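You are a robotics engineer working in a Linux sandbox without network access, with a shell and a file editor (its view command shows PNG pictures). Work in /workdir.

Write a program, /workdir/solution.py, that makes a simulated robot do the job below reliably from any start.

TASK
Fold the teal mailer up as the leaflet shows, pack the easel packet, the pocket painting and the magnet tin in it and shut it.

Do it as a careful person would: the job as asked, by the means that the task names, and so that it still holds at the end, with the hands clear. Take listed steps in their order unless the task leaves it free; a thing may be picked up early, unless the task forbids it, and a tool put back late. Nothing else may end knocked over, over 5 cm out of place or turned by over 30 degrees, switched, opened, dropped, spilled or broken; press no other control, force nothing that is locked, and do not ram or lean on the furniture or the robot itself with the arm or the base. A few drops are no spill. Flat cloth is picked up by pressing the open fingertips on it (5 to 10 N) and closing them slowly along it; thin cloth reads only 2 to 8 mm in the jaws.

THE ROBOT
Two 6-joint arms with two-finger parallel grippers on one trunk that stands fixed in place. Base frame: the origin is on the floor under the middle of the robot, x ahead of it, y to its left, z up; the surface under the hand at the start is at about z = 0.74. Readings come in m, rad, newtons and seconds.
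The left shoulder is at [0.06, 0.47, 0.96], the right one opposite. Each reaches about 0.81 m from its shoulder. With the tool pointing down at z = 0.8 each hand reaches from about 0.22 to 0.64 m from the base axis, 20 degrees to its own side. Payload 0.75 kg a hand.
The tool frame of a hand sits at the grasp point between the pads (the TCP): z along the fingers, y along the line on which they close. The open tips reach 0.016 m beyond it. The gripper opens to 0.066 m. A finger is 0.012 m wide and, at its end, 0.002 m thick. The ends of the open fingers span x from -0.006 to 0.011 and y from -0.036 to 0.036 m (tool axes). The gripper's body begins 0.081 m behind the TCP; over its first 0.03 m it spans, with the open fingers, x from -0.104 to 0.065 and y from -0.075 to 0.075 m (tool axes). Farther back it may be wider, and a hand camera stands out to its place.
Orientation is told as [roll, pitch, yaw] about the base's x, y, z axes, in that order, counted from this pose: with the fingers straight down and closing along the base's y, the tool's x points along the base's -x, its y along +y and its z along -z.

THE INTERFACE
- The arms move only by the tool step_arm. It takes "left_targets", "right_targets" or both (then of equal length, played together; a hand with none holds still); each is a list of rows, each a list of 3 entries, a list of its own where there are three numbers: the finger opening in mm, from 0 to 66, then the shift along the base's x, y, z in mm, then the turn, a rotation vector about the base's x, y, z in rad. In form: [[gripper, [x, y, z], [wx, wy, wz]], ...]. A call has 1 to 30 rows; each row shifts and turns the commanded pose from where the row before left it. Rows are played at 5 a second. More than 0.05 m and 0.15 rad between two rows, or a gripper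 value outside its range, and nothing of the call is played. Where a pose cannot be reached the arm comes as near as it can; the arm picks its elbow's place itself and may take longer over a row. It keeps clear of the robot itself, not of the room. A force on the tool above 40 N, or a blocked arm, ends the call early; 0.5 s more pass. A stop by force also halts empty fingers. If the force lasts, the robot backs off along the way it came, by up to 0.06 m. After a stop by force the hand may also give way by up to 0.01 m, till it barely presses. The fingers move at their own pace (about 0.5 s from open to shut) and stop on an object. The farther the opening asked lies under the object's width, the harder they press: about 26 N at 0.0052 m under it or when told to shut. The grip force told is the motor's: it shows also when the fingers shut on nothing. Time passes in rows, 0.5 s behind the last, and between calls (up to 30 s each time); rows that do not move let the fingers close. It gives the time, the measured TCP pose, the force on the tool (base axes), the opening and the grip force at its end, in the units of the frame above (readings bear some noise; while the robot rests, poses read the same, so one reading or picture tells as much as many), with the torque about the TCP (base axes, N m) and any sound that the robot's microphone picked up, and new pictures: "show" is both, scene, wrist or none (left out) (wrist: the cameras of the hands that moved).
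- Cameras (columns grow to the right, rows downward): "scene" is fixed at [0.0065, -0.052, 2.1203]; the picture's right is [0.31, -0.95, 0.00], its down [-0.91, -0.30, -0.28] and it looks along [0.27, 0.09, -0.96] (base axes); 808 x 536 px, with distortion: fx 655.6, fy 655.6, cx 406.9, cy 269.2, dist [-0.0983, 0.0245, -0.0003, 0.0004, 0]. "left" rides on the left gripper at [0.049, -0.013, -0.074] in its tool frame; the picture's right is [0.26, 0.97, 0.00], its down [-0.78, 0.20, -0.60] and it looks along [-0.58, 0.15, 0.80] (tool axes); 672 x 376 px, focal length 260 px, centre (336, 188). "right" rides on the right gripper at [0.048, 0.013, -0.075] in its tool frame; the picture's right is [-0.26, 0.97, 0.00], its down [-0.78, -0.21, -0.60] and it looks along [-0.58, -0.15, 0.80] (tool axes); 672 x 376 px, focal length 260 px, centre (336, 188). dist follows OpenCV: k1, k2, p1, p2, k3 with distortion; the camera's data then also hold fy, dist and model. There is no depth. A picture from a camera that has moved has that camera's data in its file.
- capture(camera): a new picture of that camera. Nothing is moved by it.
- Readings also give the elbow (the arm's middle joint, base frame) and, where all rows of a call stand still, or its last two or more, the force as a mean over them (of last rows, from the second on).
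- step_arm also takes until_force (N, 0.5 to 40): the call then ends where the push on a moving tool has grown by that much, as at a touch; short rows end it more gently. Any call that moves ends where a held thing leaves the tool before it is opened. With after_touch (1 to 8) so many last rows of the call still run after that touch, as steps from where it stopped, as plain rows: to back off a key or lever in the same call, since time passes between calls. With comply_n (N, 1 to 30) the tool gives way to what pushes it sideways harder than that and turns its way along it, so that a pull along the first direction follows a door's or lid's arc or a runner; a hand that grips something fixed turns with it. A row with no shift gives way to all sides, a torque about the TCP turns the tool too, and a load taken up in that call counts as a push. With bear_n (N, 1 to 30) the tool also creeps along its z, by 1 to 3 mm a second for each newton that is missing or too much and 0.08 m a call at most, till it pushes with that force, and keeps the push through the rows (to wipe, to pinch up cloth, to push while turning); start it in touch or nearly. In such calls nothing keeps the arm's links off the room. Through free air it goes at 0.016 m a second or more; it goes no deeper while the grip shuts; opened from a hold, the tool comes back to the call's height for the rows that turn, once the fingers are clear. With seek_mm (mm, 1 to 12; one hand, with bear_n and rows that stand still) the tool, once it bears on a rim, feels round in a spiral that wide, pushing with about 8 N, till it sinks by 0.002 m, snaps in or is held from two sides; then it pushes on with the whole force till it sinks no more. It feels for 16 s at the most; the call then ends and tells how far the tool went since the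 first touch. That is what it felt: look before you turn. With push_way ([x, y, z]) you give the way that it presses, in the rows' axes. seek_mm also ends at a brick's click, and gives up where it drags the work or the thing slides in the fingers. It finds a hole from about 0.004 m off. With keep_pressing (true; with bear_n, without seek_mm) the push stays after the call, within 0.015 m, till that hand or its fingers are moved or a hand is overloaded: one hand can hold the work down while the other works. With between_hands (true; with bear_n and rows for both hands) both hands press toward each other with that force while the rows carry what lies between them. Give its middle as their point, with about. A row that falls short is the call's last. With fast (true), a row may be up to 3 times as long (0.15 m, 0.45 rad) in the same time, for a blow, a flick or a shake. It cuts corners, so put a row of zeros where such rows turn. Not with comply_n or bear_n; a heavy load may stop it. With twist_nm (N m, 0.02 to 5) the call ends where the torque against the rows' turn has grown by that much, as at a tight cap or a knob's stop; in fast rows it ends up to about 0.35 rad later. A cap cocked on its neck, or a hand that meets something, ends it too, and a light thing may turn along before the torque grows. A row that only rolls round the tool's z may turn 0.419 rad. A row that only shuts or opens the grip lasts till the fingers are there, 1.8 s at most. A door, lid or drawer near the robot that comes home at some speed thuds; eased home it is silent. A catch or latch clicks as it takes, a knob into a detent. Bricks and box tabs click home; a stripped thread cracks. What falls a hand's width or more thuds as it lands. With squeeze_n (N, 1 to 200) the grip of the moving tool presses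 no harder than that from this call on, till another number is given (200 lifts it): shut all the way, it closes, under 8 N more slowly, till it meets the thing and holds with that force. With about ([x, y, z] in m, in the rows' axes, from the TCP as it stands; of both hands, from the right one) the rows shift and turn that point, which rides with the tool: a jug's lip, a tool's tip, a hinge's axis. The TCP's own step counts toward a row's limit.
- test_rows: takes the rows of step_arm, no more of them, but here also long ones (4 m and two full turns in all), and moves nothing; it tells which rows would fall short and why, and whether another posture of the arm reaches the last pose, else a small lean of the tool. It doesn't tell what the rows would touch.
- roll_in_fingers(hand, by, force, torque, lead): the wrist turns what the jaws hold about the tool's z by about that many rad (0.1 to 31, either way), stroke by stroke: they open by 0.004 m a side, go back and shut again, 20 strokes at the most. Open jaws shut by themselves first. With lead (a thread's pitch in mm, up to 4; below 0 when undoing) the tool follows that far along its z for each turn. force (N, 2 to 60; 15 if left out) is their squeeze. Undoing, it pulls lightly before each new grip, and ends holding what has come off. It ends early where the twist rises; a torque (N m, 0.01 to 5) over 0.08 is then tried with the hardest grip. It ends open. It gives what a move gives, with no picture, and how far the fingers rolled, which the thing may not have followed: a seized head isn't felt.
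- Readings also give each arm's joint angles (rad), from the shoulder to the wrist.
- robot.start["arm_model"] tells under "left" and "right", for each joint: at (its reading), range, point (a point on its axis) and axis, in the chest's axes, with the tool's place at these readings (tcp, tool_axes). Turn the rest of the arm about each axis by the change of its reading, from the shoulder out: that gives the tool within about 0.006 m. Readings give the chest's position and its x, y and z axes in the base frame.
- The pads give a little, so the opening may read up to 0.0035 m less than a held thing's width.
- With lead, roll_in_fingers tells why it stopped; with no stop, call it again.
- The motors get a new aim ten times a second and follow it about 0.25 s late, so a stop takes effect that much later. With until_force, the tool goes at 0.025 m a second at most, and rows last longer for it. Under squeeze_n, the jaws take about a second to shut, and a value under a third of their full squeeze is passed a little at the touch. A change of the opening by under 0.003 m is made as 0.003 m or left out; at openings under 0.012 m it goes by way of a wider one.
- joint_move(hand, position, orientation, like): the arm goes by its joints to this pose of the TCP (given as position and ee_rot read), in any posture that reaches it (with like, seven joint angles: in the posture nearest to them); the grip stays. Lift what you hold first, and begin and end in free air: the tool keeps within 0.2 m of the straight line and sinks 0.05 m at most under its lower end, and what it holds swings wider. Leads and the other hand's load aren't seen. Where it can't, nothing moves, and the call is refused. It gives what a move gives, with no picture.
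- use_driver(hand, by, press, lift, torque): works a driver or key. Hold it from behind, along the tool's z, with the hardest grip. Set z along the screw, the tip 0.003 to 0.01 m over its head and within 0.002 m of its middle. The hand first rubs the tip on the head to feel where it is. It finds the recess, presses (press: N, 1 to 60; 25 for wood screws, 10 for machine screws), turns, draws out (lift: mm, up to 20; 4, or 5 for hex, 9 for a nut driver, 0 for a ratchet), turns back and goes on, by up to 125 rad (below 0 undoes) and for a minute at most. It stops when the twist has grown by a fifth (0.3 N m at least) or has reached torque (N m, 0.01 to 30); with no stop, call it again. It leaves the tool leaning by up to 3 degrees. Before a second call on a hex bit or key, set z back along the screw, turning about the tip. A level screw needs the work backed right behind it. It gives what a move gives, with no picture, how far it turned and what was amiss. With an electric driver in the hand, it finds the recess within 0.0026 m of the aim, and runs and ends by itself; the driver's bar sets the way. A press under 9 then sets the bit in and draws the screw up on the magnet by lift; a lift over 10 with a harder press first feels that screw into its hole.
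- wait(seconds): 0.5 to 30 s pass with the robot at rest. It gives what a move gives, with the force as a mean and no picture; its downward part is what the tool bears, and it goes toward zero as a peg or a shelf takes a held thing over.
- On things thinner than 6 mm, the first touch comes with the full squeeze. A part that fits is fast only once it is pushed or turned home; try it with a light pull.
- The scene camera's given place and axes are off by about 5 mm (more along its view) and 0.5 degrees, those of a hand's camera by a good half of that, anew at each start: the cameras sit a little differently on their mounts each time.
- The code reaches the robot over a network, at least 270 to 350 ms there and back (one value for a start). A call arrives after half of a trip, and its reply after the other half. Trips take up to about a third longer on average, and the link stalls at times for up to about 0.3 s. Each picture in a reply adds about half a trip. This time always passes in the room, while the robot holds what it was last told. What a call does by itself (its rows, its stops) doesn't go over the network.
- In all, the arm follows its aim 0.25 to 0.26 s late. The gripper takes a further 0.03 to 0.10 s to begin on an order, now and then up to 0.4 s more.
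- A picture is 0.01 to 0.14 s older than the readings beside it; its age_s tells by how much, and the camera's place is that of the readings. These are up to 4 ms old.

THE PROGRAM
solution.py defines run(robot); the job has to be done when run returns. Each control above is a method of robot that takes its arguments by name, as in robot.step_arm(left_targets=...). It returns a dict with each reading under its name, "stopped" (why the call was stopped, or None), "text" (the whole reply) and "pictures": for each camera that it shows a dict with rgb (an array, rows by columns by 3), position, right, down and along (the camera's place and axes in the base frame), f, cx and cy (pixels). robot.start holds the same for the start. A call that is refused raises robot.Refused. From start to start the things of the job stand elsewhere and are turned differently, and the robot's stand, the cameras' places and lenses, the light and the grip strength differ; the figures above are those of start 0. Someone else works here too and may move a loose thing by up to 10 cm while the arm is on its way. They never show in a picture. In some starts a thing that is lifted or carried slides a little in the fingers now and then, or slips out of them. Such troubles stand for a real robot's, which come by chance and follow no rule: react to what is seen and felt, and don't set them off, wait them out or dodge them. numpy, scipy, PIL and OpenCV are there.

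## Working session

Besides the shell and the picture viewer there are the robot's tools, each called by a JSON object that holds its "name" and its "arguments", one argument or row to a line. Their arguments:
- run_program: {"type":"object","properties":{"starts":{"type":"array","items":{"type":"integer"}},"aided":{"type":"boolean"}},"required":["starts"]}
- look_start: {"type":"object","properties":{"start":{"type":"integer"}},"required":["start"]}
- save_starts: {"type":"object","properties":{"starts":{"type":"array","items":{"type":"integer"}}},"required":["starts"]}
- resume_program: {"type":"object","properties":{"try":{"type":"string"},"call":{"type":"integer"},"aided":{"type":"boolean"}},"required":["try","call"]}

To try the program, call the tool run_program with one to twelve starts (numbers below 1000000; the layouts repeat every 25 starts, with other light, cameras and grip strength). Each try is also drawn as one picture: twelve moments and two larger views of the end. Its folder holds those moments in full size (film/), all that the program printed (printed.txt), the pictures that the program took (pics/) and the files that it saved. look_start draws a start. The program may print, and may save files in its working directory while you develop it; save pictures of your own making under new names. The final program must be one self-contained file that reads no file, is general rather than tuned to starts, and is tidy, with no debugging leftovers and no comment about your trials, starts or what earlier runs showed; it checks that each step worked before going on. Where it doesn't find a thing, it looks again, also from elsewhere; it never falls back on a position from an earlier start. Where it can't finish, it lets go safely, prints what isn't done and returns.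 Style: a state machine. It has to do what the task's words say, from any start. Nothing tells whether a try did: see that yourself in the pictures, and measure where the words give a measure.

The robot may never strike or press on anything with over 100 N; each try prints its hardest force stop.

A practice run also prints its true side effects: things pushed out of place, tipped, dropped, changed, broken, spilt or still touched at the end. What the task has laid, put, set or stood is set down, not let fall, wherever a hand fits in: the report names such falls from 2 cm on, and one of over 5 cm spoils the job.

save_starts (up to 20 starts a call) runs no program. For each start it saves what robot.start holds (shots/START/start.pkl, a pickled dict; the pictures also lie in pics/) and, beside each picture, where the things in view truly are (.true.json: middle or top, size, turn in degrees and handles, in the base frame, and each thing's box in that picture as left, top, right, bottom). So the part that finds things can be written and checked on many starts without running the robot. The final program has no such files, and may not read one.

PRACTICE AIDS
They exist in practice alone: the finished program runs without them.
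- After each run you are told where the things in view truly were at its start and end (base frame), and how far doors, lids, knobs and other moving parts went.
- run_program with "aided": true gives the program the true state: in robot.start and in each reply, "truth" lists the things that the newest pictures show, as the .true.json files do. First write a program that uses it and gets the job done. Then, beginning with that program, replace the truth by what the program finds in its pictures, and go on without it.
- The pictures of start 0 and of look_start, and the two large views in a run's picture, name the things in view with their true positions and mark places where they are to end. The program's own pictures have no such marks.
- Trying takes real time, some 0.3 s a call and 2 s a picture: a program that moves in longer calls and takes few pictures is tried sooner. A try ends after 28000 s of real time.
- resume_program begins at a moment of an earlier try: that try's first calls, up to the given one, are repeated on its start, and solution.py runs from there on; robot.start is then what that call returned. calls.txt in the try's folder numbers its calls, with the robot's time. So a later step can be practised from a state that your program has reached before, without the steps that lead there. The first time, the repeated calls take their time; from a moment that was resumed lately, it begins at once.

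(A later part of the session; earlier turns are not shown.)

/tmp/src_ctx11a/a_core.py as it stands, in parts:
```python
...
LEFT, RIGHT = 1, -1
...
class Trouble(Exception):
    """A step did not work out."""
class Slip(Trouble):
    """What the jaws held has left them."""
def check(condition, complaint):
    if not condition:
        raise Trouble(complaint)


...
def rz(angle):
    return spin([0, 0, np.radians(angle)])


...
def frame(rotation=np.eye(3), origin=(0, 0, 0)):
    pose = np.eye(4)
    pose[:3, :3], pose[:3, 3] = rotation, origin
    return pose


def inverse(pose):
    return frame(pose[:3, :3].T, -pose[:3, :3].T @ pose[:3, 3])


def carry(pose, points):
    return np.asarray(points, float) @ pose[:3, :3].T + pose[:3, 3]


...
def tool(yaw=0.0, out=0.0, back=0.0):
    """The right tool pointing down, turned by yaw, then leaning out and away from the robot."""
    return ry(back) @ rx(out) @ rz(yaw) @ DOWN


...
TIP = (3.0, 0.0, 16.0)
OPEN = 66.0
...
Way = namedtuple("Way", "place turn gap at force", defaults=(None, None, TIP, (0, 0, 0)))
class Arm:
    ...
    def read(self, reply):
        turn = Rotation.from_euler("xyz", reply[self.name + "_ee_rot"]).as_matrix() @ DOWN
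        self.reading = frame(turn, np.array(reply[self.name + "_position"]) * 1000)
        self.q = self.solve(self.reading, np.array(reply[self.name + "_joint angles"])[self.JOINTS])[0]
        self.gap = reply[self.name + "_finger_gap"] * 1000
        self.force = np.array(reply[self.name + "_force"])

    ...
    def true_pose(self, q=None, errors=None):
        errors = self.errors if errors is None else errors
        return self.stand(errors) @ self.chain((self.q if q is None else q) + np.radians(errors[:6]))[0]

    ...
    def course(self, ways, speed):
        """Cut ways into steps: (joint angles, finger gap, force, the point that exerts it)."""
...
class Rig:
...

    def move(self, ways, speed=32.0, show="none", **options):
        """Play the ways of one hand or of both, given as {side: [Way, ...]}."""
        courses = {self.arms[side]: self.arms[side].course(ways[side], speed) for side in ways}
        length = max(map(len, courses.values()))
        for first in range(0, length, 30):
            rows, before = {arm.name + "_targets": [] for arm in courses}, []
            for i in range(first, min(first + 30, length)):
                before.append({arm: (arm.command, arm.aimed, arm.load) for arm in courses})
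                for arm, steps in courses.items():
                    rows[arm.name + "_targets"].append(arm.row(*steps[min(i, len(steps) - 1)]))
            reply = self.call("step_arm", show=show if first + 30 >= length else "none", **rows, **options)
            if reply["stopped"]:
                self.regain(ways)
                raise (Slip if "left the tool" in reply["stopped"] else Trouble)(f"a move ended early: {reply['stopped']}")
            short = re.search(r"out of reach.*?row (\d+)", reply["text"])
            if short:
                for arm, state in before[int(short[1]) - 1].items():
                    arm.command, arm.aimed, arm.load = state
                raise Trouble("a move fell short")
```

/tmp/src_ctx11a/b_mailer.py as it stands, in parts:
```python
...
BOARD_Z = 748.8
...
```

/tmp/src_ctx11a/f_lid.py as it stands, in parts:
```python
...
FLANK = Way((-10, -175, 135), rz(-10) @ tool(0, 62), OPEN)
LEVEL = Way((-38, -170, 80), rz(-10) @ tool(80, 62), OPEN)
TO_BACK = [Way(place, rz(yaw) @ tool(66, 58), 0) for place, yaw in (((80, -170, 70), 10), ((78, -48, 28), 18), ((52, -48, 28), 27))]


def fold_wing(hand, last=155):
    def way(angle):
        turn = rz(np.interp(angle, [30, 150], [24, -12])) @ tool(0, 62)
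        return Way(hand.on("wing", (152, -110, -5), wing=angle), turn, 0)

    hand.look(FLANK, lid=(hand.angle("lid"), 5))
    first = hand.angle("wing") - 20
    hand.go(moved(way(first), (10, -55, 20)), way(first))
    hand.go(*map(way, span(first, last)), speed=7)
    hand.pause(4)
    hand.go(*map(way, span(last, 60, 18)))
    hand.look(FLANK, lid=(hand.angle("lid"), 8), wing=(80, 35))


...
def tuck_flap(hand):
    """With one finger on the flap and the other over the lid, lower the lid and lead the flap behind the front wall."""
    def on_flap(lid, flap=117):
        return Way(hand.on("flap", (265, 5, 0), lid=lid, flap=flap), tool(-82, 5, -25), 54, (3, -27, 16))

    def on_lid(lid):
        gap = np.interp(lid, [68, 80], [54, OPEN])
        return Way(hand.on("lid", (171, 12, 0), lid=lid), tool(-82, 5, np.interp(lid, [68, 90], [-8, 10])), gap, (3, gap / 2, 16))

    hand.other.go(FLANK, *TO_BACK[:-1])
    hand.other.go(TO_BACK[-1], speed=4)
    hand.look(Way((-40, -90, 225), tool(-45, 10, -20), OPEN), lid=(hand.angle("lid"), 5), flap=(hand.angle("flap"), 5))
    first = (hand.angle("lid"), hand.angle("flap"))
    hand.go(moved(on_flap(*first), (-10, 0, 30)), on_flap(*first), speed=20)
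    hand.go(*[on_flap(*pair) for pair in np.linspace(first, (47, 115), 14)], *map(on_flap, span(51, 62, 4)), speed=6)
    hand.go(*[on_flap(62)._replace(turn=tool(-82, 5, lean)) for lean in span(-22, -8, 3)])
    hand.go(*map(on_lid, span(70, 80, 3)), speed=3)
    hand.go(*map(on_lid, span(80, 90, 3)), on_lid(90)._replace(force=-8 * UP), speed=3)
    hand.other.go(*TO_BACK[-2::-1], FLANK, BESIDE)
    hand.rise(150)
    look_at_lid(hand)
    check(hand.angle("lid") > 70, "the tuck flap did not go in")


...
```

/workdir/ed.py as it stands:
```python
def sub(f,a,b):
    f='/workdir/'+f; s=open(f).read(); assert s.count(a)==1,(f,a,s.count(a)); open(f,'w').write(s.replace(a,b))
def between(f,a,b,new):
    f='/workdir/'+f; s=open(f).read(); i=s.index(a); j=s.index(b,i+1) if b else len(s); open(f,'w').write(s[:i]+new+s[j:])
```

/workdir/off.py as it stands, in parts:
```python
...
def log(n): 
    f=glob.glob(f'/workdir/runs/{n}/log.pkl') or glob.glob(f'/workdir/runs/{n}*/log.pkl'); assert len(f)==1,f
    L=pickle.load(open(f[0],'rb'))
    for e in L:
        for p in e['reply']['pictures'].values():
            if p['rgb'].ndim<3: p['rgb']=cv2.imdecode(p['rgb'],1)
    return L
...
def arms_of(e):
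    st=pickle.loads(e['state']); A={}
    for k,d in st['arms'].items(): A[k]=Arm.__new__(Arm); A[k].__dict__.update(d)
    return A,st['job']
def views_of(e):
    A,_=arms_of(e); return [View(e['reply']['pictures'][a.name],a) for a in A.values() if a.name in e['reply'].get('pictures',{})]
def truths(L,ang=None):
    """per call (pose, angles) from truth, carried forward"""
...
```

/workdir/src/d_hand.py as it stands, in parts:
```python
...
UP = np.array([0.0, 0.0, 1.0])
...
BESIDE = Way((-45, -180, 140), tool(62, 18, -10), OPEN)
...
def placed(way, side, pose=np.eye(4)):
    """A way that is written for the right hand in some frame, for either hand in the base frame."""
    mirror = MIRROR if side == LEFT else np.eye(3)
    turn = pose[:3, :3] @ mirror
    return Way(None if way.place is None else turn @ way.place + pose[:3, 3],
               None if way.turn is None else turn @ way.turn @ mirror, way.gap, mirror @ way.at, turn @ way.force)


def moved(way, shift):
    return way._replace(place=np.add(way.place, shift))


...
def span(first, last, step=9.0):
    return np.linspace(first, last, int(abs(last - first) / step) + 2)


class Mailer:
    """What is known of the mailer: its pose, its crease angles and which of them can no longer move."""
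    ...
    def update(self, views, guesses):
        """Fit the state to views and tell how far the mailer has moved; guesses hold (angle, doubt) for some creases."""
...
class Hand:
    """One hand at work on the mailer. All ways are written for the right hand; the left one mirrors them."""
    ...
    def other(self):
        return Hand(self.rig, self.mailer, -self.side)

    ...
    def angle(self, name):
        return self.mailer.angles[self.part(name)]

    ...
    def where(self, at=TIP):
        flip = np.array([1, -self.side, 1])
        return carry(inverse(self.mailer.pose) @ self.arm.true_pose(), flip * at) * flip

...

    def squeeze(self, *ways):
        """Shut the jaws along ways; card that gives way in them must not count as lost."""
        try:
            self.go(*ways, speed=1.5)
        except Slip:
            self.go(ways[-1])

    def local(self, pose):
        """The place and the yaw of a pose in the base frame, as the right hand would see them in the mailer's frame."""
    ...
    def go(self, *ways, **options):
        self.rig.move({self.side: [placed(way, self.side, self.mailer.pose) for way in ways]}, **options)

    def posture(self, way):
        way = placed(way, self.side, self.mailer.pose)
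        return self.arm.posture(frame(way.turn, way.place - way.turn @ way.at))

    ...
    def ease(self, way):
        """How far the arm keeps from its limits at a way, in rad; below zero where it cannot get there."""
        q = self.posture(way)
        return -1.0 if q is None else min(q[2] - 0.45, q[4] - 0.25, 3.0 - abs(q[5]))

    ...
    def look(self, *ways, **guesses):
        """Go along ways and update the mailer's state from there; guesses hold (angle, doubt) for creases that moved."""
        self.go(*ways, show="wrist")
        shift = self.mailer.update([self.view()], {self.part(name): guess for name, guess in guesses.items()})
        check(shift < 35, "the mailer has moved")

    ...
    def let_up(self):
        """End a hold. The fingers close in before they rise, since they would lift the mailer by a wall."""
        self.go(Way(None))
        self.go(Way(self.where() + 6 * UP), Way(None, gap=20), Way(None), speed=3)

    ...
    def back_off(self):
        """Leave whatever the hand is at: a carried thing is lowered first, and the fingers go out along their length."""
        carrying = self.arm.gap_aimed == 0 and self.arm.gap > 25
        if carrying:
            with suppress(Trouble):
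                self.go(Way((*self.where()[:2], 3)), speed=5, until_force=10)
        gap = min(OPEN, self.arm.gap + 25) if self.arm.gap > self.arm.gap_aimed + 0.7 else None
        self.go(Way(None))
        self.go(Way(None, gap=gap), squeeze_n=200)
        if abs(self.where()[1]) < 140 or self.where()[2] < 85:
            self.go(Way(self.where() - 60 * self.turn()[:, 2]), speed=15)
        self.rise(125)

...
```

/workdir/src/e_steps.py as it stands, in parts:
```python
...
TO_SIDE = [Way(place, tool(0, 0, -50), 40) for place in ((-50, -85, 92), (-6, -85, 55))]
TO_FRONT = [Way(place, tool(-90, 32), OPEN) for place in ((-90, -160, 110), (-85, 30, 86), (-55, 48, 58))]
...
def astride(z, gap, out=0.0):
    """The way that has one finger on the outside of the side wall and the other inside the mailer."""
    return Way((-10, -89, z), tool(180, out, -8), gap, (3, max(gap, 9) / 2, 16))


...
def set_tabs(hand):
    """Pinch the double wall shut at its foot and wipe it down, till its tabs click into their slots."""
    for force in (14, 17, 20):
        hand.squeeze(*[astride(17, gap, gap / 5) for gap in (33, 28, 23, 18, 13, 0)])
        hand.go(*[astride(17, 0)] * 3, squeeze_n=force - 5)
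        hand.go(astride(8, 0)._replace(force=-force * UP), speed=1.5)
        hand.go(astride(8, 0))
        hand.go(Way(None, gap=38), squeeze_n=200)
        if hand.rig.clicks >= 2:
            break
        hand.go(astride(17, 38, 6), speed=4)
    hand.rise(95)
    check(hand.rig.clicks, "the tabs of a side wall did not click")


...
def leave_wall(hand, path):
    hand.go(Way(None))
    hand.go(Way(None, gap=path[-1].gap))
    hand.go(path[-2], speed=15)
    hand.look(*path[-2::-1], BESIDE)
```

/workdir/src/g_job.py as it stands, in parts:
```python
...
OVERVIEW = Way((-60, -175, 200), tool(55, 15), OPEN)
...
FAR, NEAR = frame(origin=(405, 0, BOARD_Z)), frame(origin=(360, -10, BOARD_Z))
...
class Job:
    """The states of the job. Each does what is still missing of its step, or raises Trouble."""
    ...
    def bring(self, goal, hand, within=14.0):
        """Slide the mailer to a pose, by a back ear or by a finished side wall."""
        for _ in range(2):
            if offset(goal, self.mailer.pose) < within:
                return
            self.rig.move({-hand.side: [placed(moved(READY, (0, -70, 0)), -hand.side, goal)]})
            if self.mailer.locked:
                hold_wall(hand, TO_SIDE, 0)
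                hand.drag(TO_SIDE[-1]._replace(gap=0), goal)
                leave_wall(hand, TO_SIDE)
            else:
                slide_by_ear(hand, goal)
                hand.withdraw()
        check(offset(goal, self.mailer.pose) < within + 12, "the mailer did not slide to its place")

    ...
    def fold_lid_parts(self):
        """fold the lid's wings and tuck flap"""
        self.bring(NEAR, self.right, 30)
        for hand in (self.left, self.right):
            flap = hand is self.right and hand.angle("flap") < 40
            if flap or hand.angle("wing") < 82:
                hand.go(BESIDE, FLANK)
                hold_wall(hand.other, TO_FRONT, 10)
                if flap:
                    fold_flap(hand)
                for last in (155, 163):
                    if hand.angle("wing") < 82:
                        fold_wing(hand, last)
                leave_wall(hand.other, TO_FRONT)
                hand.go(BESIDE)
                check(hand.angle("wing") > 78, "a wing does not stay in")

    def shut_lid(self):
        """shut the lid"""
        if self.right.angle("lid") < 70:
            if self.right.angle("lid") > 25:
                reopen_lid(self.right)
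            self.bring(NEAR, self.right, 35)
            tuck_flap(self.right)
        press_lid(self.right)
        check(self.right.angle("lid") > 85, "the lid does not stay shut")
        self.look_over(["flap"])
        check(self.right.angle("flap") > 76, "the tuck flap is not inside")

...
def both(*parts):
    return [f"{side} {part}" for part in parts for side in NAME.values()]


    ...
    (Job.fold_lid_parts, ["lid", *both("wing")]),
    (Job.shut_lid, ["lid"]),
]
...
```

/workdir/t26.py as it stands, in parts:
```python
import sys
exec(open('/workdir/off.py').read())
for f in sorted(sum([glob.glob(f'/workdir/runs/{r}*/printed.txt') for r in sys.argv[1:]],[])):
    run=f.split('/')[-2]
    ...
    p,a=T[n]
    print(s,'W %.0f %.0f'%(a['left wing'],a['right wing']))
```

```bash
cd /workdir && cat > t28.py <<'EOF'
import sys
exec(open('/workdir/off.py').read())
# wing folds: held angle, rest angle, measured angle
for f in sorted(sum([glob.glob(f'/workdir/runs/{r}*/printed.txt') for r in sys.argv[1:]],[])):
    run=f.split('/')[-2]
    P=[' '.join(l.split()) for l in open(f)]
    ns=[(int(l.split()[0]),l.split()[2][0]) for l in P if re.match(r'\d+ fold_wing',l)]
    if not ns: continue
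    L=pickle.load(open(f.replace('printed.txt','log.pkl'),'rb'))
    T=truths(L); E={e['n']:e for e in L}
    s=run[:3]+'_'+run[9:]
    for n0,h in ns:
        w={'l':'left wing','r':'right wing'}[h]
        k=n0+1
        while k in E:
            if T[k][1][w]>125 and T[k+1][1][w]<=125:
                held=T[k][1][w]; lid=T[k][1]['lid']
                j=next(j for j in range(k,k+5) if E[j]['reply']['pictures'])
                m=arms_of(E[j+1])[1]['angles'][w] if j+1 in E else -1
                s+=' | %s held %3.0f lid %3.0f rest %3.0f seen %3.0f'%(h,held,lid,T[j][1][w],m)
            k+=1
            if k>n0+14 or k+1 not in E: break
    print(s)
EOF
python t28.py 069 073
```

```text
069_42 | l held 150 lid  -2 rest  87 seen 113 | r held 149 lid  -1 rest  86 seen  86
069_46 | l held 150 lid  -2 rest  87 seen 110 | r held 146 lid  -2 rest  85 seen  82
069_57 | l held 146 lid  -2 rest  85 seen  86 | r held 151 lid  -2 rest  88 seen  83
069_63 | l held 152 lid  -2 rest  88 seen  38 | l held 154 lid  -2 rest  92 seen  93 | r held 147 lid  -2 rest  86 seen  85
069_64 | l held 149 lid  -2 rest  86 seen  85 | r held 148 lid  -2 rest  86 seen  85
069_65 | l held 152 lid  -2 rest  88 seen 107 | r held 144 lid  -2 rest  83 seen  83
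069_66 | l held 139 lid  -2 rest  80 seen  85 | r held 144 lid  -2 rest  84 seen  82
069_68 | l held 152 lid  -2 rest  88 seen  78 | l held 159 lid  -2 rest  94 seen 102 | r held 146 lid  -2 rest  84 seen  83
069_69 | l held 148 lid  -2 rest  86 seen  91 | r held 150 lid  -2 rest  87 seen  82
069_70 | l held 153 lid  -2 rest  89 seen  88 | r held 148 lid  -2 rest  86 seen  85
069_73 | l held 150 lid  -2 rest  87 seen 111 | r held 151 lid  -2 rest  88 seen 101
069_74 | l held 150 lid  -2 rest  87 seen  97 | r held 154 lid  -2 rest  89 seen  95
073_75 | l held 153 lid  -2 rest  89 seen 108 | r held 151 lid  -2 rest  87 seen  92
073_76 | l held 149 lid  -2 rest  86 seen 106 | r held 154 lid  -2 rest  90 seen 108
073_77 | l held 146 lid  -2 rest  85 seen  84 | r held 151 lid  -2 rest  87 seen  84
073_78 | l held 152 lid  -2 rest  88 seen 107 | r held 151 lid  -2 rest  87 seen  86
073_79 | l held 152 lid  -2 rest  88 seen 105 | r held 150 lid  -2 rest  87 seen  82
073_80 | l held 149 lid  -2 rest  86 seen 101 | r held 149 lid  -1 rest  86 seen  85
073_81 | l held 152 lid  -2 rest  88 seen 103 | r held 152 lid  -2 rest  89 seen  99
073_83 | l held 150 lid  -2 rest  87 seen 108 | r held 149 lid  -2 rest  86 seen  80 | r held 159 lid  -1 rest  94 seen  38
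073_84 | l held 150 lid  -1 rest  87 seen 110 | r held 147 lid  -2 rest  85 seen  84
073_85 | l held 148 lid  -1 rest  86 seen 102 | r held 147 lid  -2 rest  85 seen  84
073_86 | l held 146 lid  -2 rest  85 seen  88 | r held 145 lid  -2 rest  84 seen  83
073_97 | l held 148 lid  -2 rest  86 seen 110 | r held 152 lid  -2 rest  88 seen  82
```

```bash
cd /workdir && cat > t29.py <<'EOF'
import sys
exec(open('/workdir/off.py').read())
# how well each later view measures the wings
for f in sorted(sum([glob.glob(f'/workdir/runs/{r}*/printed.txt') for r in sys.argv[1:]],[])):
    run=f.split('/')[-2]
    L=log(run); T=truths(L)
    s=run[:3]+'_'+run[9:]
    for i,e in enumerate(L[:-1]):
        p,a=T[e['n']]
        if not e['reply']['pictures'] or a['left wing']<70 or a['lid']>10: continue
        st=arms_of(L[i+1])[1]
        for v in views_of(e):
            w=v.arm.name+' wing'
            if a[w]<70: continue
            m=Mailer(); m.pose=st['pose']; m.angles=dict(st['angles']); m.locked=set(st['locked'])
            at=carry(inverse(m.pose)@v.arm.true_pose(),TIP)
            kind='F' if at[0]>-20 and at[2]<160 else 'B' if at[2]<160 else 'O' if abs(at[1])>150 else 'T'
            if kind=='F': continue
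            ws=[w] if kind!='T' else ['left wing','right wing']
            try: m.update([v],{k:(80,20) for k in ws})
            except Trouble: pass
            s+=' | %s%s '%(kind,w[0])+' '.join('%+3.0f'%(m.angles[k]-a[k]) for k in ws)
    print(s)
EOF
timeout 550 python t29.py 073 069
```

```text
069_42 | Bl  +0 | Bl  -4 | Tr  -7  +1
069_46 | Bl  -5 | Bl  -2 | Tr  -7  +1
069_57 | Bl  +1 | Bl  -0 | Tr  -5  +1
069_63 | Bl -11 | Bl  -2 | Tr -12  +1
069_64 | Bl  +2 | Bl  -6 | Tr  -6  +1
069_65 | Bl  +1 | Bl  +0 | Tr  -8  +1
069_66 | Bl  +1 | Bl  +1 | Tr  -0  +1
069_68 | Bl  -4 | Bl  -6 | Tr -14  +1
069_69 | Bl  +1 | Bl  -0 | Tr  -6  +1
069_70 | Bl  -5 | Bl  -7 | Tr  -9  +1
069_73 | Bl  -5 | Bl  -0 | Tr  -7  +1
069_74 | Bl  +1 | Bl  +0 | Tr  -7  +1
073_75 | Bl  -1 | Bl  -5 | Tr  -9  +1
073_76 | Bl  -1 | Bl  -2 | Tr  -6  +1
073_77 | Bl  -4 | Bl  -0 | Tr  -4  +1
073_78 | Bl  +3 | Bl  -4 | Tr  -8  +1
073_79 | Bl  -1 | Bl  -1 | Tr  -8  +1
073_80 | Bl  -1 | Bl  -1 | Tr  -6  +1
073_81 | Bl  +2 | Bl  -0 | Tr  -8  +1
073_83 | Bl  +0 | Bl  -5 | Ol  +0 | Or  -0 | Tr  -7  +1 | Tr  -7  +2
073_84 | Bl  +2 | Bl  -1 | Tr  -7  +1
073_85 | Bl  +2 | Bl  +0 | Tr  -6  +1
073_86 | Bl  +2 | Bl  +1 | Tr  -4  +1
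073_97 | Bl  -1 | Bl  -1 | Tr  -6  +1
```

```bash
cd /workdir; grep -h "left the tool" runs/06[59]*/printed.txt runs/073*/printed.txt runs/058*/printed.txt | grep -v Trouble | sed 's/  */ /g' | cut -c1-110; cat > t30.py <<'EOF'
exec(open('/workdir/off.py').read())
L=log('073_start86'); e=[e for e in L if e['n']==456][0]
A,st=arms_of(e)
class R: arms=A
m=Mailer(); m.angles=st['angles']
def ok(h):
    try:
        h.arm.aimed=h.arm.q=h.posture(OVERVIEW)
        if h.arm.q is None: return 'o'
        ws=[placed(w,h.side,m.pose) for w in (BESIDE,*TO_SIDE)]+[placed(TO_SIDE[-1],h.side,NEAR)]
        h.arm.course(ws,20); return 'Y'
    except Trouble: return '-'
for x in (300,360,430):
  for y in (-100,-50,0,50,100):
    s='%d %4d '%(x,y)
    for yaw in (-45,-25,0,25,45):
        m.pose=frame(rz(yaw),(x,y,BOARD_Z))
        s+='| '+' '.join('%s%5.2f'%(ok(Hand(R,m,sd)),Hand(R,m,sd).ease(TO_SIDE[-1])) for sd in (LEFT,RIGHT))+' '
    print(s)
EOF
python t30.py
```

```text
283 set_tabs l(-6,71,19) e(4,-13,2) F(1,1,0) g32.9 | M(370,-16)y4 LI=57 ['stopped in row 2 (left hand): the he
261 set_tabs l(-5,73,20) e(5,-12,3) F(0,-2,1) g31.5 | M(370,-12)y3 LI=58 ['stopped in row 2 (left hand): the h
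302 set_tabs l(-6,71,18) e(4,-14,1) F(1,-3,1) g33.4 | M(364,-9)y2 LI=58 ['stopped in row 2 (left hand): the he
284 l(163,313,33) e(1,1,4) F(2,-2,0) g12.9 | M(370,-8)y5 ['stopped in row 3 (left hand): the held thing left t
271 set_tabs r(-10,-73,21) e(0,12,4) F(1,1,1) g33.4 | M(371,-12)y2 RI=56 ['stopped in row 2 (right hand): the 
260 set_tabs l(-5,71,19) e(5,-14,2) F(1,-2,1) g34.2 | M(362,-7)y2 LI=55 ['stopped in row 2 (left hand): the he
271 set_tabs l(-2,73,20) e(8,-11,3) F(2,-2,1) g33.5 | M(380,-5)y4 LI=55 ['stopped in row 2 (left hand): the he
261 set_tabs l(-7,70,19) e(3,-15,2) F(0,-2,1) g33.3 | M(379,-8)y2 LI=58 ['stopped in row 2 (left hand): the he
242 set_tabs r(-8,-81,16) e(2,3,-1) F(-1,0,0) g13.0 | M(369,-10)y3 RI=100 RT=80 ['stopped in row 10 (right han
379 pack l(6,418,32) e(6,0,2) F(1,0,0) g14.1 | M(364,-11)y3 ['stopped in row 4 (left hand): the held thing lef
426 l(-27,110,104) e(-2,85,-2) F(2,-2,0) g25.8 | M(364,-10)y3 ['heard: thud', 'stopped in row 7 (left hand): t
437 r(-15,14,94) e(-1,5,7) F(1,4,3) g55.4 | M(370,-11)y7 T=114 Lid=59 ['stopped in row 6 (right hand): the hel
337 l(-45,317,28) e(-20,62,-2) F(-1,2,1) g33.9 | M(371,-11)y3 ['stopped in row 11 (left hand): the held thing 
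450 r(-8,12,100) e(5,3,13) F(0,1,2) g52.2 | M(365,-11)y6 T=128 Lid=44 LW=88 ['stopped in row 5 (right hand): t
444 r(2,8,99) e(16,-1,11) F(-1,-4,0) g52.4 | M(350,-8)y3 Lid=17 T=132 ['stopped in row 6 (right hand): the hel
299 set_tabs l(-7,71,21) e(3,-13,4) F(1,-3,1) g32.9 | M(378,-11)y6 LI=58 ['stopped in row 2 (left hand): the h
226 set_tabs r(-5,-74,21) e(5,10,4) F(0,1,2) g31.5 | M(370,-11)y4 RI=57 ['stopped in row 2 (right hand): the h
229 set_tabs r(-6,-71,20) e(4,13,3) F(0,1,0) g34.1 | M(370,-4)y3 RI=57 ['stopped in row 2 (right hand): the he
261 set_tabs l(-7,73,20) e(3,-12,3) F(0,-1,0) g31.5 | M(373,-8)y5 LI=56 ['stopped in row 2 (left hand): the he
300 -100 | Y 0.05 Y 0.47 | Y 0.38 Y 0.51 | Y 0.82 Y 0.46 | Y 0.45 Y 0.23 | --1.00 --0.74 
300  -50 | Y 0.08 Y 0.54 | Y 0.35 Y 0.60 | Y 0.75 Y 0.59 | Y 0.73 Y 0.36 | - 0.29 --0.67 
300    0 | - 0.13 Y 0.63 | Y 0.35 Y 0.70 | Y 0.64 Y 0.70 | Y 0.62 Y 0.35 | Y 0.56 - 0.14 
300   50 | --0.68 - 0.29 | Y 0.33 Y 0.80 | Y 0.51 Y 0.76 | Y 0.53 Y 0.36 | Y 0.47 Y 0.08 
300  100 | --0.76 --1.00 | Y 0.16 Y 0.45 | Y 0.38 Y 0.83 | Y 0.44 Y 0.39 | Y 0.40 Y 0.06 
360 -100 | Y-0.06 Y 0.56 | Y 0.30 Y 0.60 | Y 0.76 Y 0.52 | Y 0.37 - 0.24 | --1.00 --0.65 
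360  -50 | --0.03 Y 0.64 | Y 0.26 Y 0.69 | Y 0.68 Y 0.58 | Y 0.77 Y 0.27 | --1.00 --0.57 
360    0 | --0.51 Y 0.65 | Y 0.25 Y 0.78 | Y 0.62 Y 0.63 | Y 0.71 Y 0.26 | Y 0.65 --0.50 
360   50 | --0.59 --1.00 | Y 0.26 Y 0.77 | Y 0.57 Y 0.69 | Y 0.61 Y 0.27 | Y 0.56 --0.02 
360  100 | --0.67 --1.00 | - 0.17 Y 0.37 | Y 0.45 Y 0.77 | Y 0.52 Y 0.31 | Y 0.49 Y-0.05 
430 -100 | o-0.14 Y 0.68 | Y 0.22 Y 0.71 | Y 0.70 Y 0.45 | --1.00 - 0.16 | --1.00 - 0.10 
430  -50 | o-0.31 Y 0.76 | Y 0.16 Y 0.80 | Y 0.61 Y 0.49 | Y 0.63 Y 0.14 | --1.00 --0.47 
430    0 | --0.39 Y 0.49 | Y 0.14 Y 0.90 | Y 0.54 Y 0.55 | Y 0.83 Y 0.14 | Y 0.49 --0.38 
430   50 | --0.48 --1.00 | Y 0.14 Y 0.63 | Y 0.48 Y 0.62 | Y 0.73 Y 0.17 | Y 0.69 o-0.29 
430  100 | - 0.09 --1.00 | - 0.16 --1.00 | Y 0.44 Y 0.71 | Y 0.63 Y 0.23 | Y 0.61 o-0.13 
```

```bash
cd /workdir && rm -rf /tmp/src_ctx12a && cp -r src /tmp/src_ctx12a && cat > /tmp/p1.py <<'EOF'
exec(open('/workdir/ed.py').read())
sub('src/a_core.py','''    def move(self, ways, speed=32.0, show="none", **options):
        """Play the ways of one hand or of both, given as {side: [Way, ...]}."""
        courses = {self.arms[side]: self.arms[side].course(ways[side], speed) for side in ways}
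        length = max(map(len, courses.values()))
        for first in range(0, length, 30):
''','''    def move(self, ways, speed=32.0, show="none", loose=False, **options):
        """Play the ways of one hand or of both, given as {side: [Way, ...]}; with `loose`, card may give way in the jaws."""
        courses = {self.arms[side]: self.arms[side].course(ways[side], speed) for side in ways}
        first, length = 0, max(map(len, courses.values()))
        while first < length:
''')
sub('src/a_core.py','''                raise (Slip if "left the tool" in reply["stopped"] else Trouble)(f"a move ended early: {reply['stopped']}")
''','''                slip = re.search(r"row (\\d+).*left the tool", reply["stopped"])
                check(slip and loose, f"a move ended early: {reply['stopped']}")
                first += max(1, int(slip[1]) - 1)
                continue
''')
sub('src/a_core.py','''                raise Trouble("a move fell short")
''','''                raise Trouble("a move fell short")
            first += 30
''')
sub('src/d_hand.py','''    def squeeze(self, *ways):
        """Shut the jaws along ways; card that gives way in them must not count as lost."""
        try:
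            self.go(*ways, speed=1.5)
        except Slip:
            self.go(ways[-1])

''','')
sub('src/e_steps.py','''hand.squeeze(*[astride(17, gap, gap / 5) for gap in (33, 28, 23, 18, 13, 0)])''','''hand.go(*[astride(17, gap, gap / 5) for gap in (33, 28, 23, 18, 13, 0)], speed=1.5, loose=True)''')
EOF
python /tmp/p1.py; grep -n "Slip\|squeeze(" src/*.py dev.py; cat src/f_pack.py
```

```text
src/a_core.py:24:class Slip(Trouble):


# ----------------------------------------------------------------- packing

def outline_of(thing, pose):
    """Points round a thing, seen from above."""
    turns = np.arange(0, 360, 15)
    ring = np.c_[cos(turns), sin(turns), 0 * turns]
    ring = ring if thing is TIN else ring / abs(ring).max(1, keepdims=True)
    return carry(pose, ring * [thing.length / 2, thing.width / 2, 0])[:, :2]


def box(x, y):
    return np.array([(x[0], y[0]), (x[1], y[0]), (x[1], y[1]), (x[0], y[1])], float)


class Space:
    """Where things may lie: within easy reach of the arms, and outside of some shapes, each given with its pose."""

    CELL, CORNER, REACH = 2.0, np.array([0.0, -800.0]), 590

    def __init__(self, arms, shapes):
        free = np.zeros((800, 450), np.uint8)
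        for arm in arms:
            cv2.circle(free, self.cells(arm.points[1, :2]).tolist(), int(self.REACH / self.CELL), 1, -1)
        for pose, shape in shapes:
            cv2.fillPoly(free, [self.cells(carry(pose, np.insert(shape, 2, 0, axis=1))[:, :2])], 0)
        self.distances = cv2.distanceTransform(free, cv2.DIST_L2, 5) * self.CELL

    def cells(self, points):
        return np.clip((points - self.CORNER) / self.CELL, 0, [449, 799]).astype(np.int32)

    def distance(self, points):
        columns, rows = self.cells(points).T
        return self.distances[rows, columns].min()


def free_spot(thing, pose, side, space, board, others):
    """The nearest pose on one side of the board at which a thing is out of the way."""
    def margin(spot):
        outline = outline_of(thing, spot)
        on_board = BOARD_SIZE / 2 - abs(carry(inverse(board), np.insert(outline, 2, 0, axis=1))[:, :2])
        apart = np.linalg.norm(outline[:, None] - others, axis=2).min(initial=99)
        return min(space.distance(outline) - 22, on_board.min() - 3, apart - 35, 0)

    yaws = [yaw_of(pose)] + [90 * whole(yaw_of(pose) / 90) for whole in (np.floor, np.ceil) if thing is not TIN]
    spots = [frame(rz(yaw), (x, side * y, pose[2, 3])) for yaw in yaws for x in range(280, 571, 10) for y in range(200, 521, 10)]
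    return max(spots, key=lambda spot: 50 * margin(spot) - offset(pose, spot))


def grasp_for(hand, thing, pose, leans, others, goal=None):
    """The best way to take a thing by its width, with one of some leans of the tool, and to bring it to a goal."""
    def merit(way):
        base = placed(way, hand.side, hand.mailer.pose)
        tips = base.place[:2] + np.outer([-38, 38], base.turn[:2, 1])
        apart = np.linalg.norm(tips[:, None] - others, axis=2).min(initial=20)
        swing = np.linalg.norm(spin_of(way.turn @ hand.turn().T))
        ends = [way, moved(way, 70 * UP), Way(way.place + goal_place - place, rz(goal_yaw - yaw) @ way.turn)]
        margin = min(*[hand.ease(end) / 0.25 for end in ends], *[(hand.room(end) - 3) / 15 for end in ends], (apart - 3) / 15, 1.0)
        return margin - 0.03 * swing - 3 * way.turn[2, 2] - 3 * abs(way.turn[2, 1])

    (place, yaw), (goal_place, goal_yaw) = hand.local(pose), hand.local(pose if goal is None else goal)
    way = max((Way(place - (THICK - 3) * UP, rz(yaw + turn) @ tool(0, *lean), OPEN)
               for turn in range(0, 360, 24 if thing is TIN else 180) for lean in leans), key=merit)
    check(hand.ease(way) > 0, f"the {thing.name} is out of reach")
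    return way


def pick(hand, thing, pose, *choices):
    """Take a thing up; gives its top's pose in the tool's frame."""
    for reach in (110, 50, 50, 50):
        hand.go(*hand.via(moved(grasp_for(hand, thing, pose, *choices), 70 * UP)), show="wrist")
        score, seen = find_thing(thing, hand.view(), frame(origin=pose[:3, 3]), reach)
        seen = frame(pose[:3, :3], seen[:3, 3]) if thing is TIN else seen
        change, pose = offset(pose, seen), seen
        check(score > (thing.fair if change < 15 else thing.sure), f"the {thing.name} is not where it was seen")
        if change < 15:
            break
    way = grasp_for(hand, thing, pose, *choices)
    hand.go(*hand.via(moved(way, 40 * UP)), moved(way, 25 * UP), show="wrist")
    score, seen = find_thing(thing, hand.view(), frame(origin=pose[:3, 3]), 20)
    check(score > thing.fair and np.linalg.norm((seen - pose)[:3, 3]) < 6, f"the {thing.name} has moved")
    hand.go(moved(way, 10 * UP), way, speed=8)
    check(hand.where()[2] < way.place[2] + 8, f"the fingers did not get down beside the {thing.name}")
    hand.go(way._replace(gap=0), *[Way(None)] * 4, squeeze_n=14)
    held = inverse(hand.arm.true_pose()) @ pose
    held[1, 3] = 0
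    hand.go(moved(way, 26 * UP)._replace(gap=0), speed=10, show="wrist")
    return in_hand(hand, thing, held)


def find_sunk(thing, view, plane, reach, depths):
    """Like find_thing, for a thing that may have sunk below the plane by one of some depths."""
    found = {depth: find_thing(thing, view, plane @ frame(origin=-depth * UP), reach) for depth in depths}
    return found[max(depths, key=lambda depth: found[depth][0] - 0.04 * (depth > 0))]


def in_hand(hand, thing, held):
    """Check that a thing is still in the jaws, and see where."""
    check(abs(hand.arm.gap - thing.width + 1) < 5, f"the {thing.name} is not in the jaws")
    score, seen = find_sunk(thing, hand.view(), hand.arm.true_pose() @ held, 30, (0, 6, 11))
    return inverse(hand.arm.true_pose()) @ seen if score > thing.sure - 0.05 else held


def lower(hand, held, place, turn):
    """Lower a held thing till the middle of its underside is at a place; tells whether it got there."""
    way = Way(place, turn, 0, carry(held, -THICK * UP) * [1, -hand.side, 1])
    height = hand.where(way.at)[2] - place[2]
    hand.go(moved(way, height * UP), moved(way, 12 * UP), moved(way, 5 * UP), moved(way, -UP), speed=14)
    return hand.where(way.at)[2] < place[2] + 12


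def release(hand, thing):
    hand.go(Way(None, gap=min(OPEN, thing.width + 13)), squeeze_n=200)
    hand.go(Way(hand.where() + 50 * UP), speed=14)


def set_aside(hand, thing, pose, goal, others):
    held = pick(hand, thing, pose, [(out, back) for out in (0, -9, 9) for back in (0, -20, 20, -33, 33)], others, goal)
    (_, yaw), (place, goal_yaw) = hand.local(hand.arm.true_pose() @ held), hand.local(goal)
    lower(hand, held, place - THICK * UP, rz(0 if thing is TIN else goal_yaw - yaw) @ hand.turn())
    release(hand, thing)
    hand.rise(140)


def pack(hand, thing, pose, level, others):
    """Lay a thing in the middle of the mailer, on top of what is there up to a level."""
    crosswise = thing.length > 85
    yaw, lean = (-90, -17) if crosswise else (180, -13)
    place, turn = np.array([5, 0, level + (7.5 if crosswise else 0)]), tool(yaw, 0, lean)
    held = pick(hand, thing, pose, [(0, 0 if crosswise else 13)], others)
    x, y, z = hand.where()
    hand.go(Way((x, min(y, -300), z)), Way((min(x, 0), min(y, -300), z)))
    hand.go(*hand.via(Way((-25, -255, z), tool(yaw - 15 * np.sign(yaw), 0, lean))))
    hand.other.look(BESIDE)
    hand.go(Way((-25, -175, 106)), Way((-25, -25, 106), turn))
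    for _ in range(2):
        hand.go(Way((0, 0, 92)), show="wrist")
        held = in_hand(hand, thing, held)
        hand.other.look(BESIDE)
        down = lower(hand, held, place, turn)
        if down:
            break
    check(abs(hand.arm.gap - thing.width + 1) < 5, f"the {thing.name} is not in the jaws")
    release(hand, thing)
    hand.rise(92)
    pose = find_inside(hand, thing, level)
    if pose is not None:
        x, y = outline_of(thing, inverse(hand.mailer.pose) @ pose).T
        if x.min() < -44 or abs(y).max() > 70:
            straighten(hand, thing, pose, Way(place, turn, 0))
    leave_inside(hand)
    check(down or pose is not None, f"the {thing.name} did not go into the mailer")


def straighten(hand, thing, pose, goal):
    """Draw a thing that lies in the mailer out of the way of the wings and the tuck flap."""
    (x, y, _), _ = hand.local(pose)
    way = Way((np.clip(x, -5, 10), y / 2, goal.place[2] + 2), goal.turn, min(OPEN, thing.width + 20))
    hand.go(moved(way, 45 * UP), moved(way, 15 * UP), moved(way, 3 * UP), speed=8)
    if hand.where()[2] < way.place[2] + 8:
        hand.go(way._replace(gap=0), *[Way(None)] * 4, squeeze_n=10)
        hand.go(moved(way, 2 * UP)._replace(gap=0), moved(goal, (0, -y / 2, 3)), speed=5)
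    release(hand, thing)


def find_inside(hand, thing, level):
    """Look into the mailer for a thing that lies on a level or has slid off it; gives its pose or None."""
    for place in ((-15, 0, 105), (-25, -25, 112), (-25, 25, 112)):
        hand.go(Way(place, gap=OPEN), show="wrist")
        score, pose = find_sunk(thing, hand.view(), hand.mailer.pose @ frame(origin=(0, 0, level + THICK)), 60, np.arange(0, level, THICK))
        if score > thing.sure - 0.05:
            return pose
    return None


def leave_inside(hand):
    hand.go(Way((-35, -60, 110)), Way((-50, -190, 120)))
    hand.go(*hand.via(BESIDE))
```

```bash
cd /workdir && cat > /tmp/p2.py <<'EOF'
exec(open('/workdir/ed.py').read())
sub('src/a_core.py','''class Slip(Trouble):
    """What the jaws held has left them."""


''','')
sub('src/f_lid.py','''TO_BACK = ''','''ABOVE = Way((-40, -90, 225), tool(-45, 10, -20), OPEN)
TO_BACK = ''')
sub('src/f_lid.py','def fold_wing(hand, last=155):\n','def fold_wing(hand, last):\n    """Bend a wing so far that it rests a little past square; short of that it would catch on the side wall."""\n')
sub('src/f_lid.py','''    hand.look(FLANK, lid=(hand.angle("lid"), 8), wing=(80, 35))
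''','''    hand.look(FLANK, ABOVE, lid=(hand.angle("lid"), 8), wing=(90, 25))
    hand.go(BESIDE)
''')
between('src/f_lid.py','''    hand.look(Way((-40, -90, 225)''','''    hand.other.go(*TO_BACK[-2::-1]''','''    hand.look(ABOVE, lid=(hand.angle("lid"), 5), flap=(hand.angle("flap"), 5))
    first = (hand.angle("lid"), hand.angle("flap"))
    ways = [moved(on_flap(*first), (-10, 0, 30)), *[on_flap(*pair) for pair in np.linspace(first, (47, 115), 14)],
            *map(on_flap, span(51, 62, 4))]
    hand.go(*ways[:2], speed=20)
    hand.go(*ways[1:], speed=6, loose=True)
    if hand.where(ways[-1].at)[2] > ways[-1].place[2] + 17:
        hand.go(*ways[::-1], speed=8, loose=True)
        raise Trouble("the lid does not come down")
    hand.go(*[ways[-1]._replace(turn=tool(-82, 5, lean)) for lean in span(-22, -8, 3)], loose=True)
    hand.go(*map(on_lid, span(70, 80, 3)), speed=3, loose=True)
    hand.go(*map(on_lid, span(80, 90, 3)), on_lid(90)._replace(force=-8 * UP), speed=3, loose=True)
''')
sub('src/g_job.py','''            if flap or hand.angle("wing") < 82:
''','''            if flap or hand.angle("wing") < 89:
''')
sub('src/g_job.py','''                for last in (155, 163):
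                    if hand.angle("wing") < 82:
                        fold_wing(hand, last)
                leave_wall(hand.other, TO_FRONT)
                hand.go(BESIDE)
                check(hand.angle("wing") > 78, "a wing does not stay in")
''','''                for last in (164, 170):
                    if hand.angle("wing") < 89:
                        fold_wing(hand, last)
                leave_wall(hand.other, TO_FRONT)
                hand.go(BESIDE)
                check(hand.angle("wing") > 84, "a wing does not stay in")
''')
sub('src/g_job.py','''            self.bring(NEAR, self.right, 35)
            tuck_flap''','''            if self.troubles:
                self.fold_lid_parts()
            self.bring(NEAR, self.right, 35)
            tuck_flap''')
sub('src/g_job.py','''    (Job.shut_lid, ["lid"]),''','''    (Job.shut_lid, ["lid", *both("wing")]),''')
sub('src/g_job.py','''                return
            self.rig.move({-hand.side''','''                return
            if "back" in self.mailer.locked:
                hand = max((hand, hand.other), key=lambda hand: min(0.4, hand.ease(TO_SIDE[-1])))
            self.rig.move({-hand.side''')
sub('src/d_hand.py','''        gap = min(OPEN, self.arm.gap + 25) if''','''        if self.arm.gap_aimed > 0 and self.arm.load[2] < -10:
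            self.let_up()
        gap = min(OPEN, self.arm.gap + 25) if''')
EOF
python /tmp/p2.py; cat ed.py; sed -n '/^def tuck_flap/,/^def press_lid/p' src/f_lid.py; cat build.py; cat e1.py
```

```text
def sub(f,a,b):
    f='/workdir/'+f; s=open(f).read(); assert s.count(a)==1,(f,a,s.count(a)); open(f,'w').write(s.replace(a,b))
def between(f,a,b,new):
    f='/workdir/'+f; s=open(f).read(); i=s.index(a); j=s.index(b,i+1) if b else len(s); open(f,'w').write(s[:i]+new+s[j:])
def tuck_flap(hand):
    """With one finger on the flap and the other over the lid, lower the lid and lead the flap behind the front wall."""
    def on_flap(lid, flap=117):
        return Way(hand.on("flap", (265, 5, 0), lid=lid, flap=flap), tool(-82, 5, -25), 54, (3, -27, 16))

    def on_lid(lid):
        gap = np.interp(lid, [68, 80], [54, OPEN])
        return Way(hand.on("lid", (171, 12, 0), lid=lid), tool(-82, 5, np.interp(lid, [68, 90], [-8, 10])), gap, (3, gap / 2, 16))

    hand.other.go(FLANK, *TO_BACK[:-1])
    hand.other.go(TO_BACK[-1], speed=4)
    hand.look(ABOVE, lid=(hand.angle("lid"), 5), flap=(hand.angle("flap"), 5))
    first = (hand.angle("lid"), hand.angle("flap"))
    ways = [moved(on_flap(*first), (-10, 0, 30)), *[on_flap(*pair) for pair in np.linspace(first, (47, 115), 14)],
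            *map(on_flap, span(51, 62, 4))]
    hand.go(*ways[:2], speed=20)
    hand.go(*ways[1:], speed=6, loose=True)
    if hand.where(ways[-1].at)[2] > ways[-1].place[2] + 17:
        hand.go(*ways[::-1], speed=8, loose=True)
        raise Trouble("the lid does not come down")
    hand.go(*[ways[-1]._replace(turn=tool(-82, 5, lean)) for lean in span(-22, -8, 3)], loose=True)
    hand.go(*map(on_lid, span(70, 80, 3)), speed=3, loose=True)
    hand.go(*map(on_lid, span(80, 90, 3)), on_lid(90)._replace(force=-8 * UP), speed=3, loose=True)
    hand.other.go(*TO_BACK[-2::-1], FLANK, BESIDE)
    hand.rise(150)
    look_at_lid(hand)
    check(hand.angle("lid") > 70, "the tuck flap did not go in")


def press_lid(hand):
# build.py exp.py [run_number checkpoint|call]  -> solution.py ;  build.py  -> final
import sys,glob,base64,zlib,pickle
def state(run,ck):
    d=glob.glob(f'runs/{run}') or glob.glob(f'runs/{run}*'); assert len(d)==1,d
    if ck.isdigit(): b=[e['state'] for e in pickle.load(open(d[0]+'/log.pkl','rb')) if e['n']==int(ck)][0]
    else: b=open(f'{d[0]}/ck_{ck}.pkl','rb').read()
    print('resume',d[0][5:],'call',pickle.loads(b)['n']); return b
if __name__=='__main__':
    src=''.join(open(f).read() for f in sorted(glob.glob('src/*.py')))
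    if len(sys.argv)>1:
        st=base64.b64encode(zlib.compress(state(*sys.argv[2:4]))).decode() if len(sys.argv)>2 else None
        src+=open('dev.py').read()+f'STATE={st!r}\n'+open(sys.argv[1]).read()
    compile(src,'solution.py','exec'); open('solution.py','w').write(src)
def experiment(job,L,R):
    R.lift_edge("front", (-123, -40), tool(-87, 4, -12), 46, push=14, step=2.5)
```

```bash
cd /workdir; printf 'def experiment(job,L,R):\n    print("UNDONE",work(job,11))\n' > e1.py && python build.py e1.py 073_start86 s11
```

```text
resume 073_start86 call 392
```

{"name": "resume_program", "arguments": {
  "try": "073_start86",
  "call": 392,
  "aided": true
}}

```text
start 86: the program ran to its end; ended at 1246 s after 69 calls; force stops 0; side effects: none; picture: runs/074_start86/film.png
truly, at the start (base frame, m): teal mailer middle [0.284, -0.074, 0.75], turned -90.0 degrees; easel packet middle [0.367, -0.404, 0.757], turned 14.0 degrees; teal mailer inside top [0.288, -0.074, 0.752], turned -90.0 degrees; pocket painting middle [0.401, 0.131, 0.757], turned -164.0 degrees; magnet tin middle [0.366, 0.283, 0.757], turned -64.0 degrees; teal mailer left wall top middle [0.285, 0.087, 0.75], turned to -0.0 degrees (shut 90.0, open 0.0); teal mailer left inner wall middle [0.285, 0.124, 0.75], turned to -0.0 degrees (shut 90.0, open 0.0); teal mailer left back ear middle [0.371, 0.035, 0.75], turned to 0.0 degrees (shut 90.0, open 0.0); teal mailer left outer wall middle [0.284, 0.049, 0.75], turned to 0.0 degrees (shut 90.0, open 0.0); teal mailer left lid wing middle [0.459, 0.028, 0.75], turned to 0.0 degrees (shut 90.0, open 0.0); teal mailer left front ear middle [0.197, 0.036, 0.75], turned to -0.0 degrees (shut 90.0, open 0.0); teal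 mailer back wall middle [0.372, -0.074, 0.75], turned to -0.0 degrees (shut 90.0, open 0.0); packing board middle [0.364, -0.074, 0.744], turned -90.0 degrees; teal mailer lid middle [0.459, -0.075, 0.75], turned to -0.0 degrees (shut 90.0, open 0.0); teal mailer front wall middle [0.195, -0.073, 0.75], turned to 0.0 degrees (shut 90.0, open 0.0); teal mailer right back ear middle [0.37, -0.183, 0.75], turned to 0.0 degrees (shut 90.0, open 0.0)
truly, at the end (base frame, m): teal mailer left wall top middle [0.362, 0.078, 0.819], turned to 93.0 degrees (shut 90.0, open 0.0); teal mailer right wall top middle [0.37, -0.092, 0.819], turned to 92.4 degrees (shut 90.0, open 0.0); teal mailer left lid wing middle [0.364, 0.07, 0.792], turned to 89.1 degrees (shut 90.0, open 0.0); teal mailer left outer wall middle [0.362, 0.081, 0.785], turned to 89.6 degrees (shut 90.0, open 0.0); teal mailer left inner wall middle [0.362, 0.074, 0.785], turned to 86.4 degrees (shut 90.0, open 0.0); teal mailer right outer wall middle [0.37, -0.095, 0.785], turned to 89.6 degrees (shut 90.0, open 0.0); teal mailer right lid wing middle [0.371, -0.083, 0.792], turned to 91.7 degrees (shut 90.0, open 0.0); teal mailer right inner wall middle [0.37, -0.088, 0.785], turned to 87.0 degrees (shut 90.0, open 0.0); teal mailer lid middle [0.366, -0.007, 0.817], turned to 91.4 degrees (shut 90.0, open 0.0); teal mailer front wall middle [0.312, -0.01, 0.785], turned to 89.3 degrees (shut 90.0, open 0.0); teal mailer tuck flap middle [0.315, -0.009, 0.784], turned to 88.2 degrees (shut 90.0, open 0.0); packing board middle [0.365, -0.075, 0.744], turned -90.0 degrees; teal mailer back wall middle [0.419, -0.004, 0.785], turned to 91.1 degrees (shut 90.0, open 0.0); mailer leaflet middle [0.713,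 -0.093, 0.873], turned -91.0 degrees
truly, parts that move: teal mailer left wall top turns from 90 (shut) to 0 (open) degrees: -0 at the start, -0.3 to 98.2 on the way, 93 at the end; teal mailer left inner wall turns from 90 (shut) to 0 (open) degrees: -0 at the start, -0.1 to 103 on the way, 86.4 at the end; teal mailer left back ear turns from 90 (shut) to 0 (open) degrees: 0 at the start, 0 to 154.9 on the way, 89.5 at the end; teal mailer left outer wall turns from 90 (shut) to 0 (open) degrees: 0 at the start, 0 to 90.4 on the way, 89.6 at the end; teal mailer left lid wing turns from 90 (shut) to 0 (open) degrees: 0 at the start, 0 to 153.4 on the way, 89.1 at the end; teal mailer left front ear turns from 90 (shut) to 0 (open) degrees: -0 at the start, -23.2 to 162 on the way, 89.5 at the end; teal mailer back wall turns from 90 (shut) to 0 (open) degrees: -0 at the start, -0 to 91.1 on the way, 91.1 at the end; teal mailer lid turns from 90 (shut) to 0 (open) degrees: -0 at the start, -3.7 to 91.5 on the way, 91.4 at the end
                                                                                                                                                                                                                                                                                                                                                                                                                                                                                                                                                                                                                                                                                                                                                                                                                                                                                                                                                                                                                                                                                                                                                                                                                                                                                                                                                                                                   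                                                                                                                                                                                                                                                                                                                                                                                                                                                                                                                                                                                                                                                                                                                                                                                                                                                                                                                                                                                                                                                                                                                                                                                               .
```

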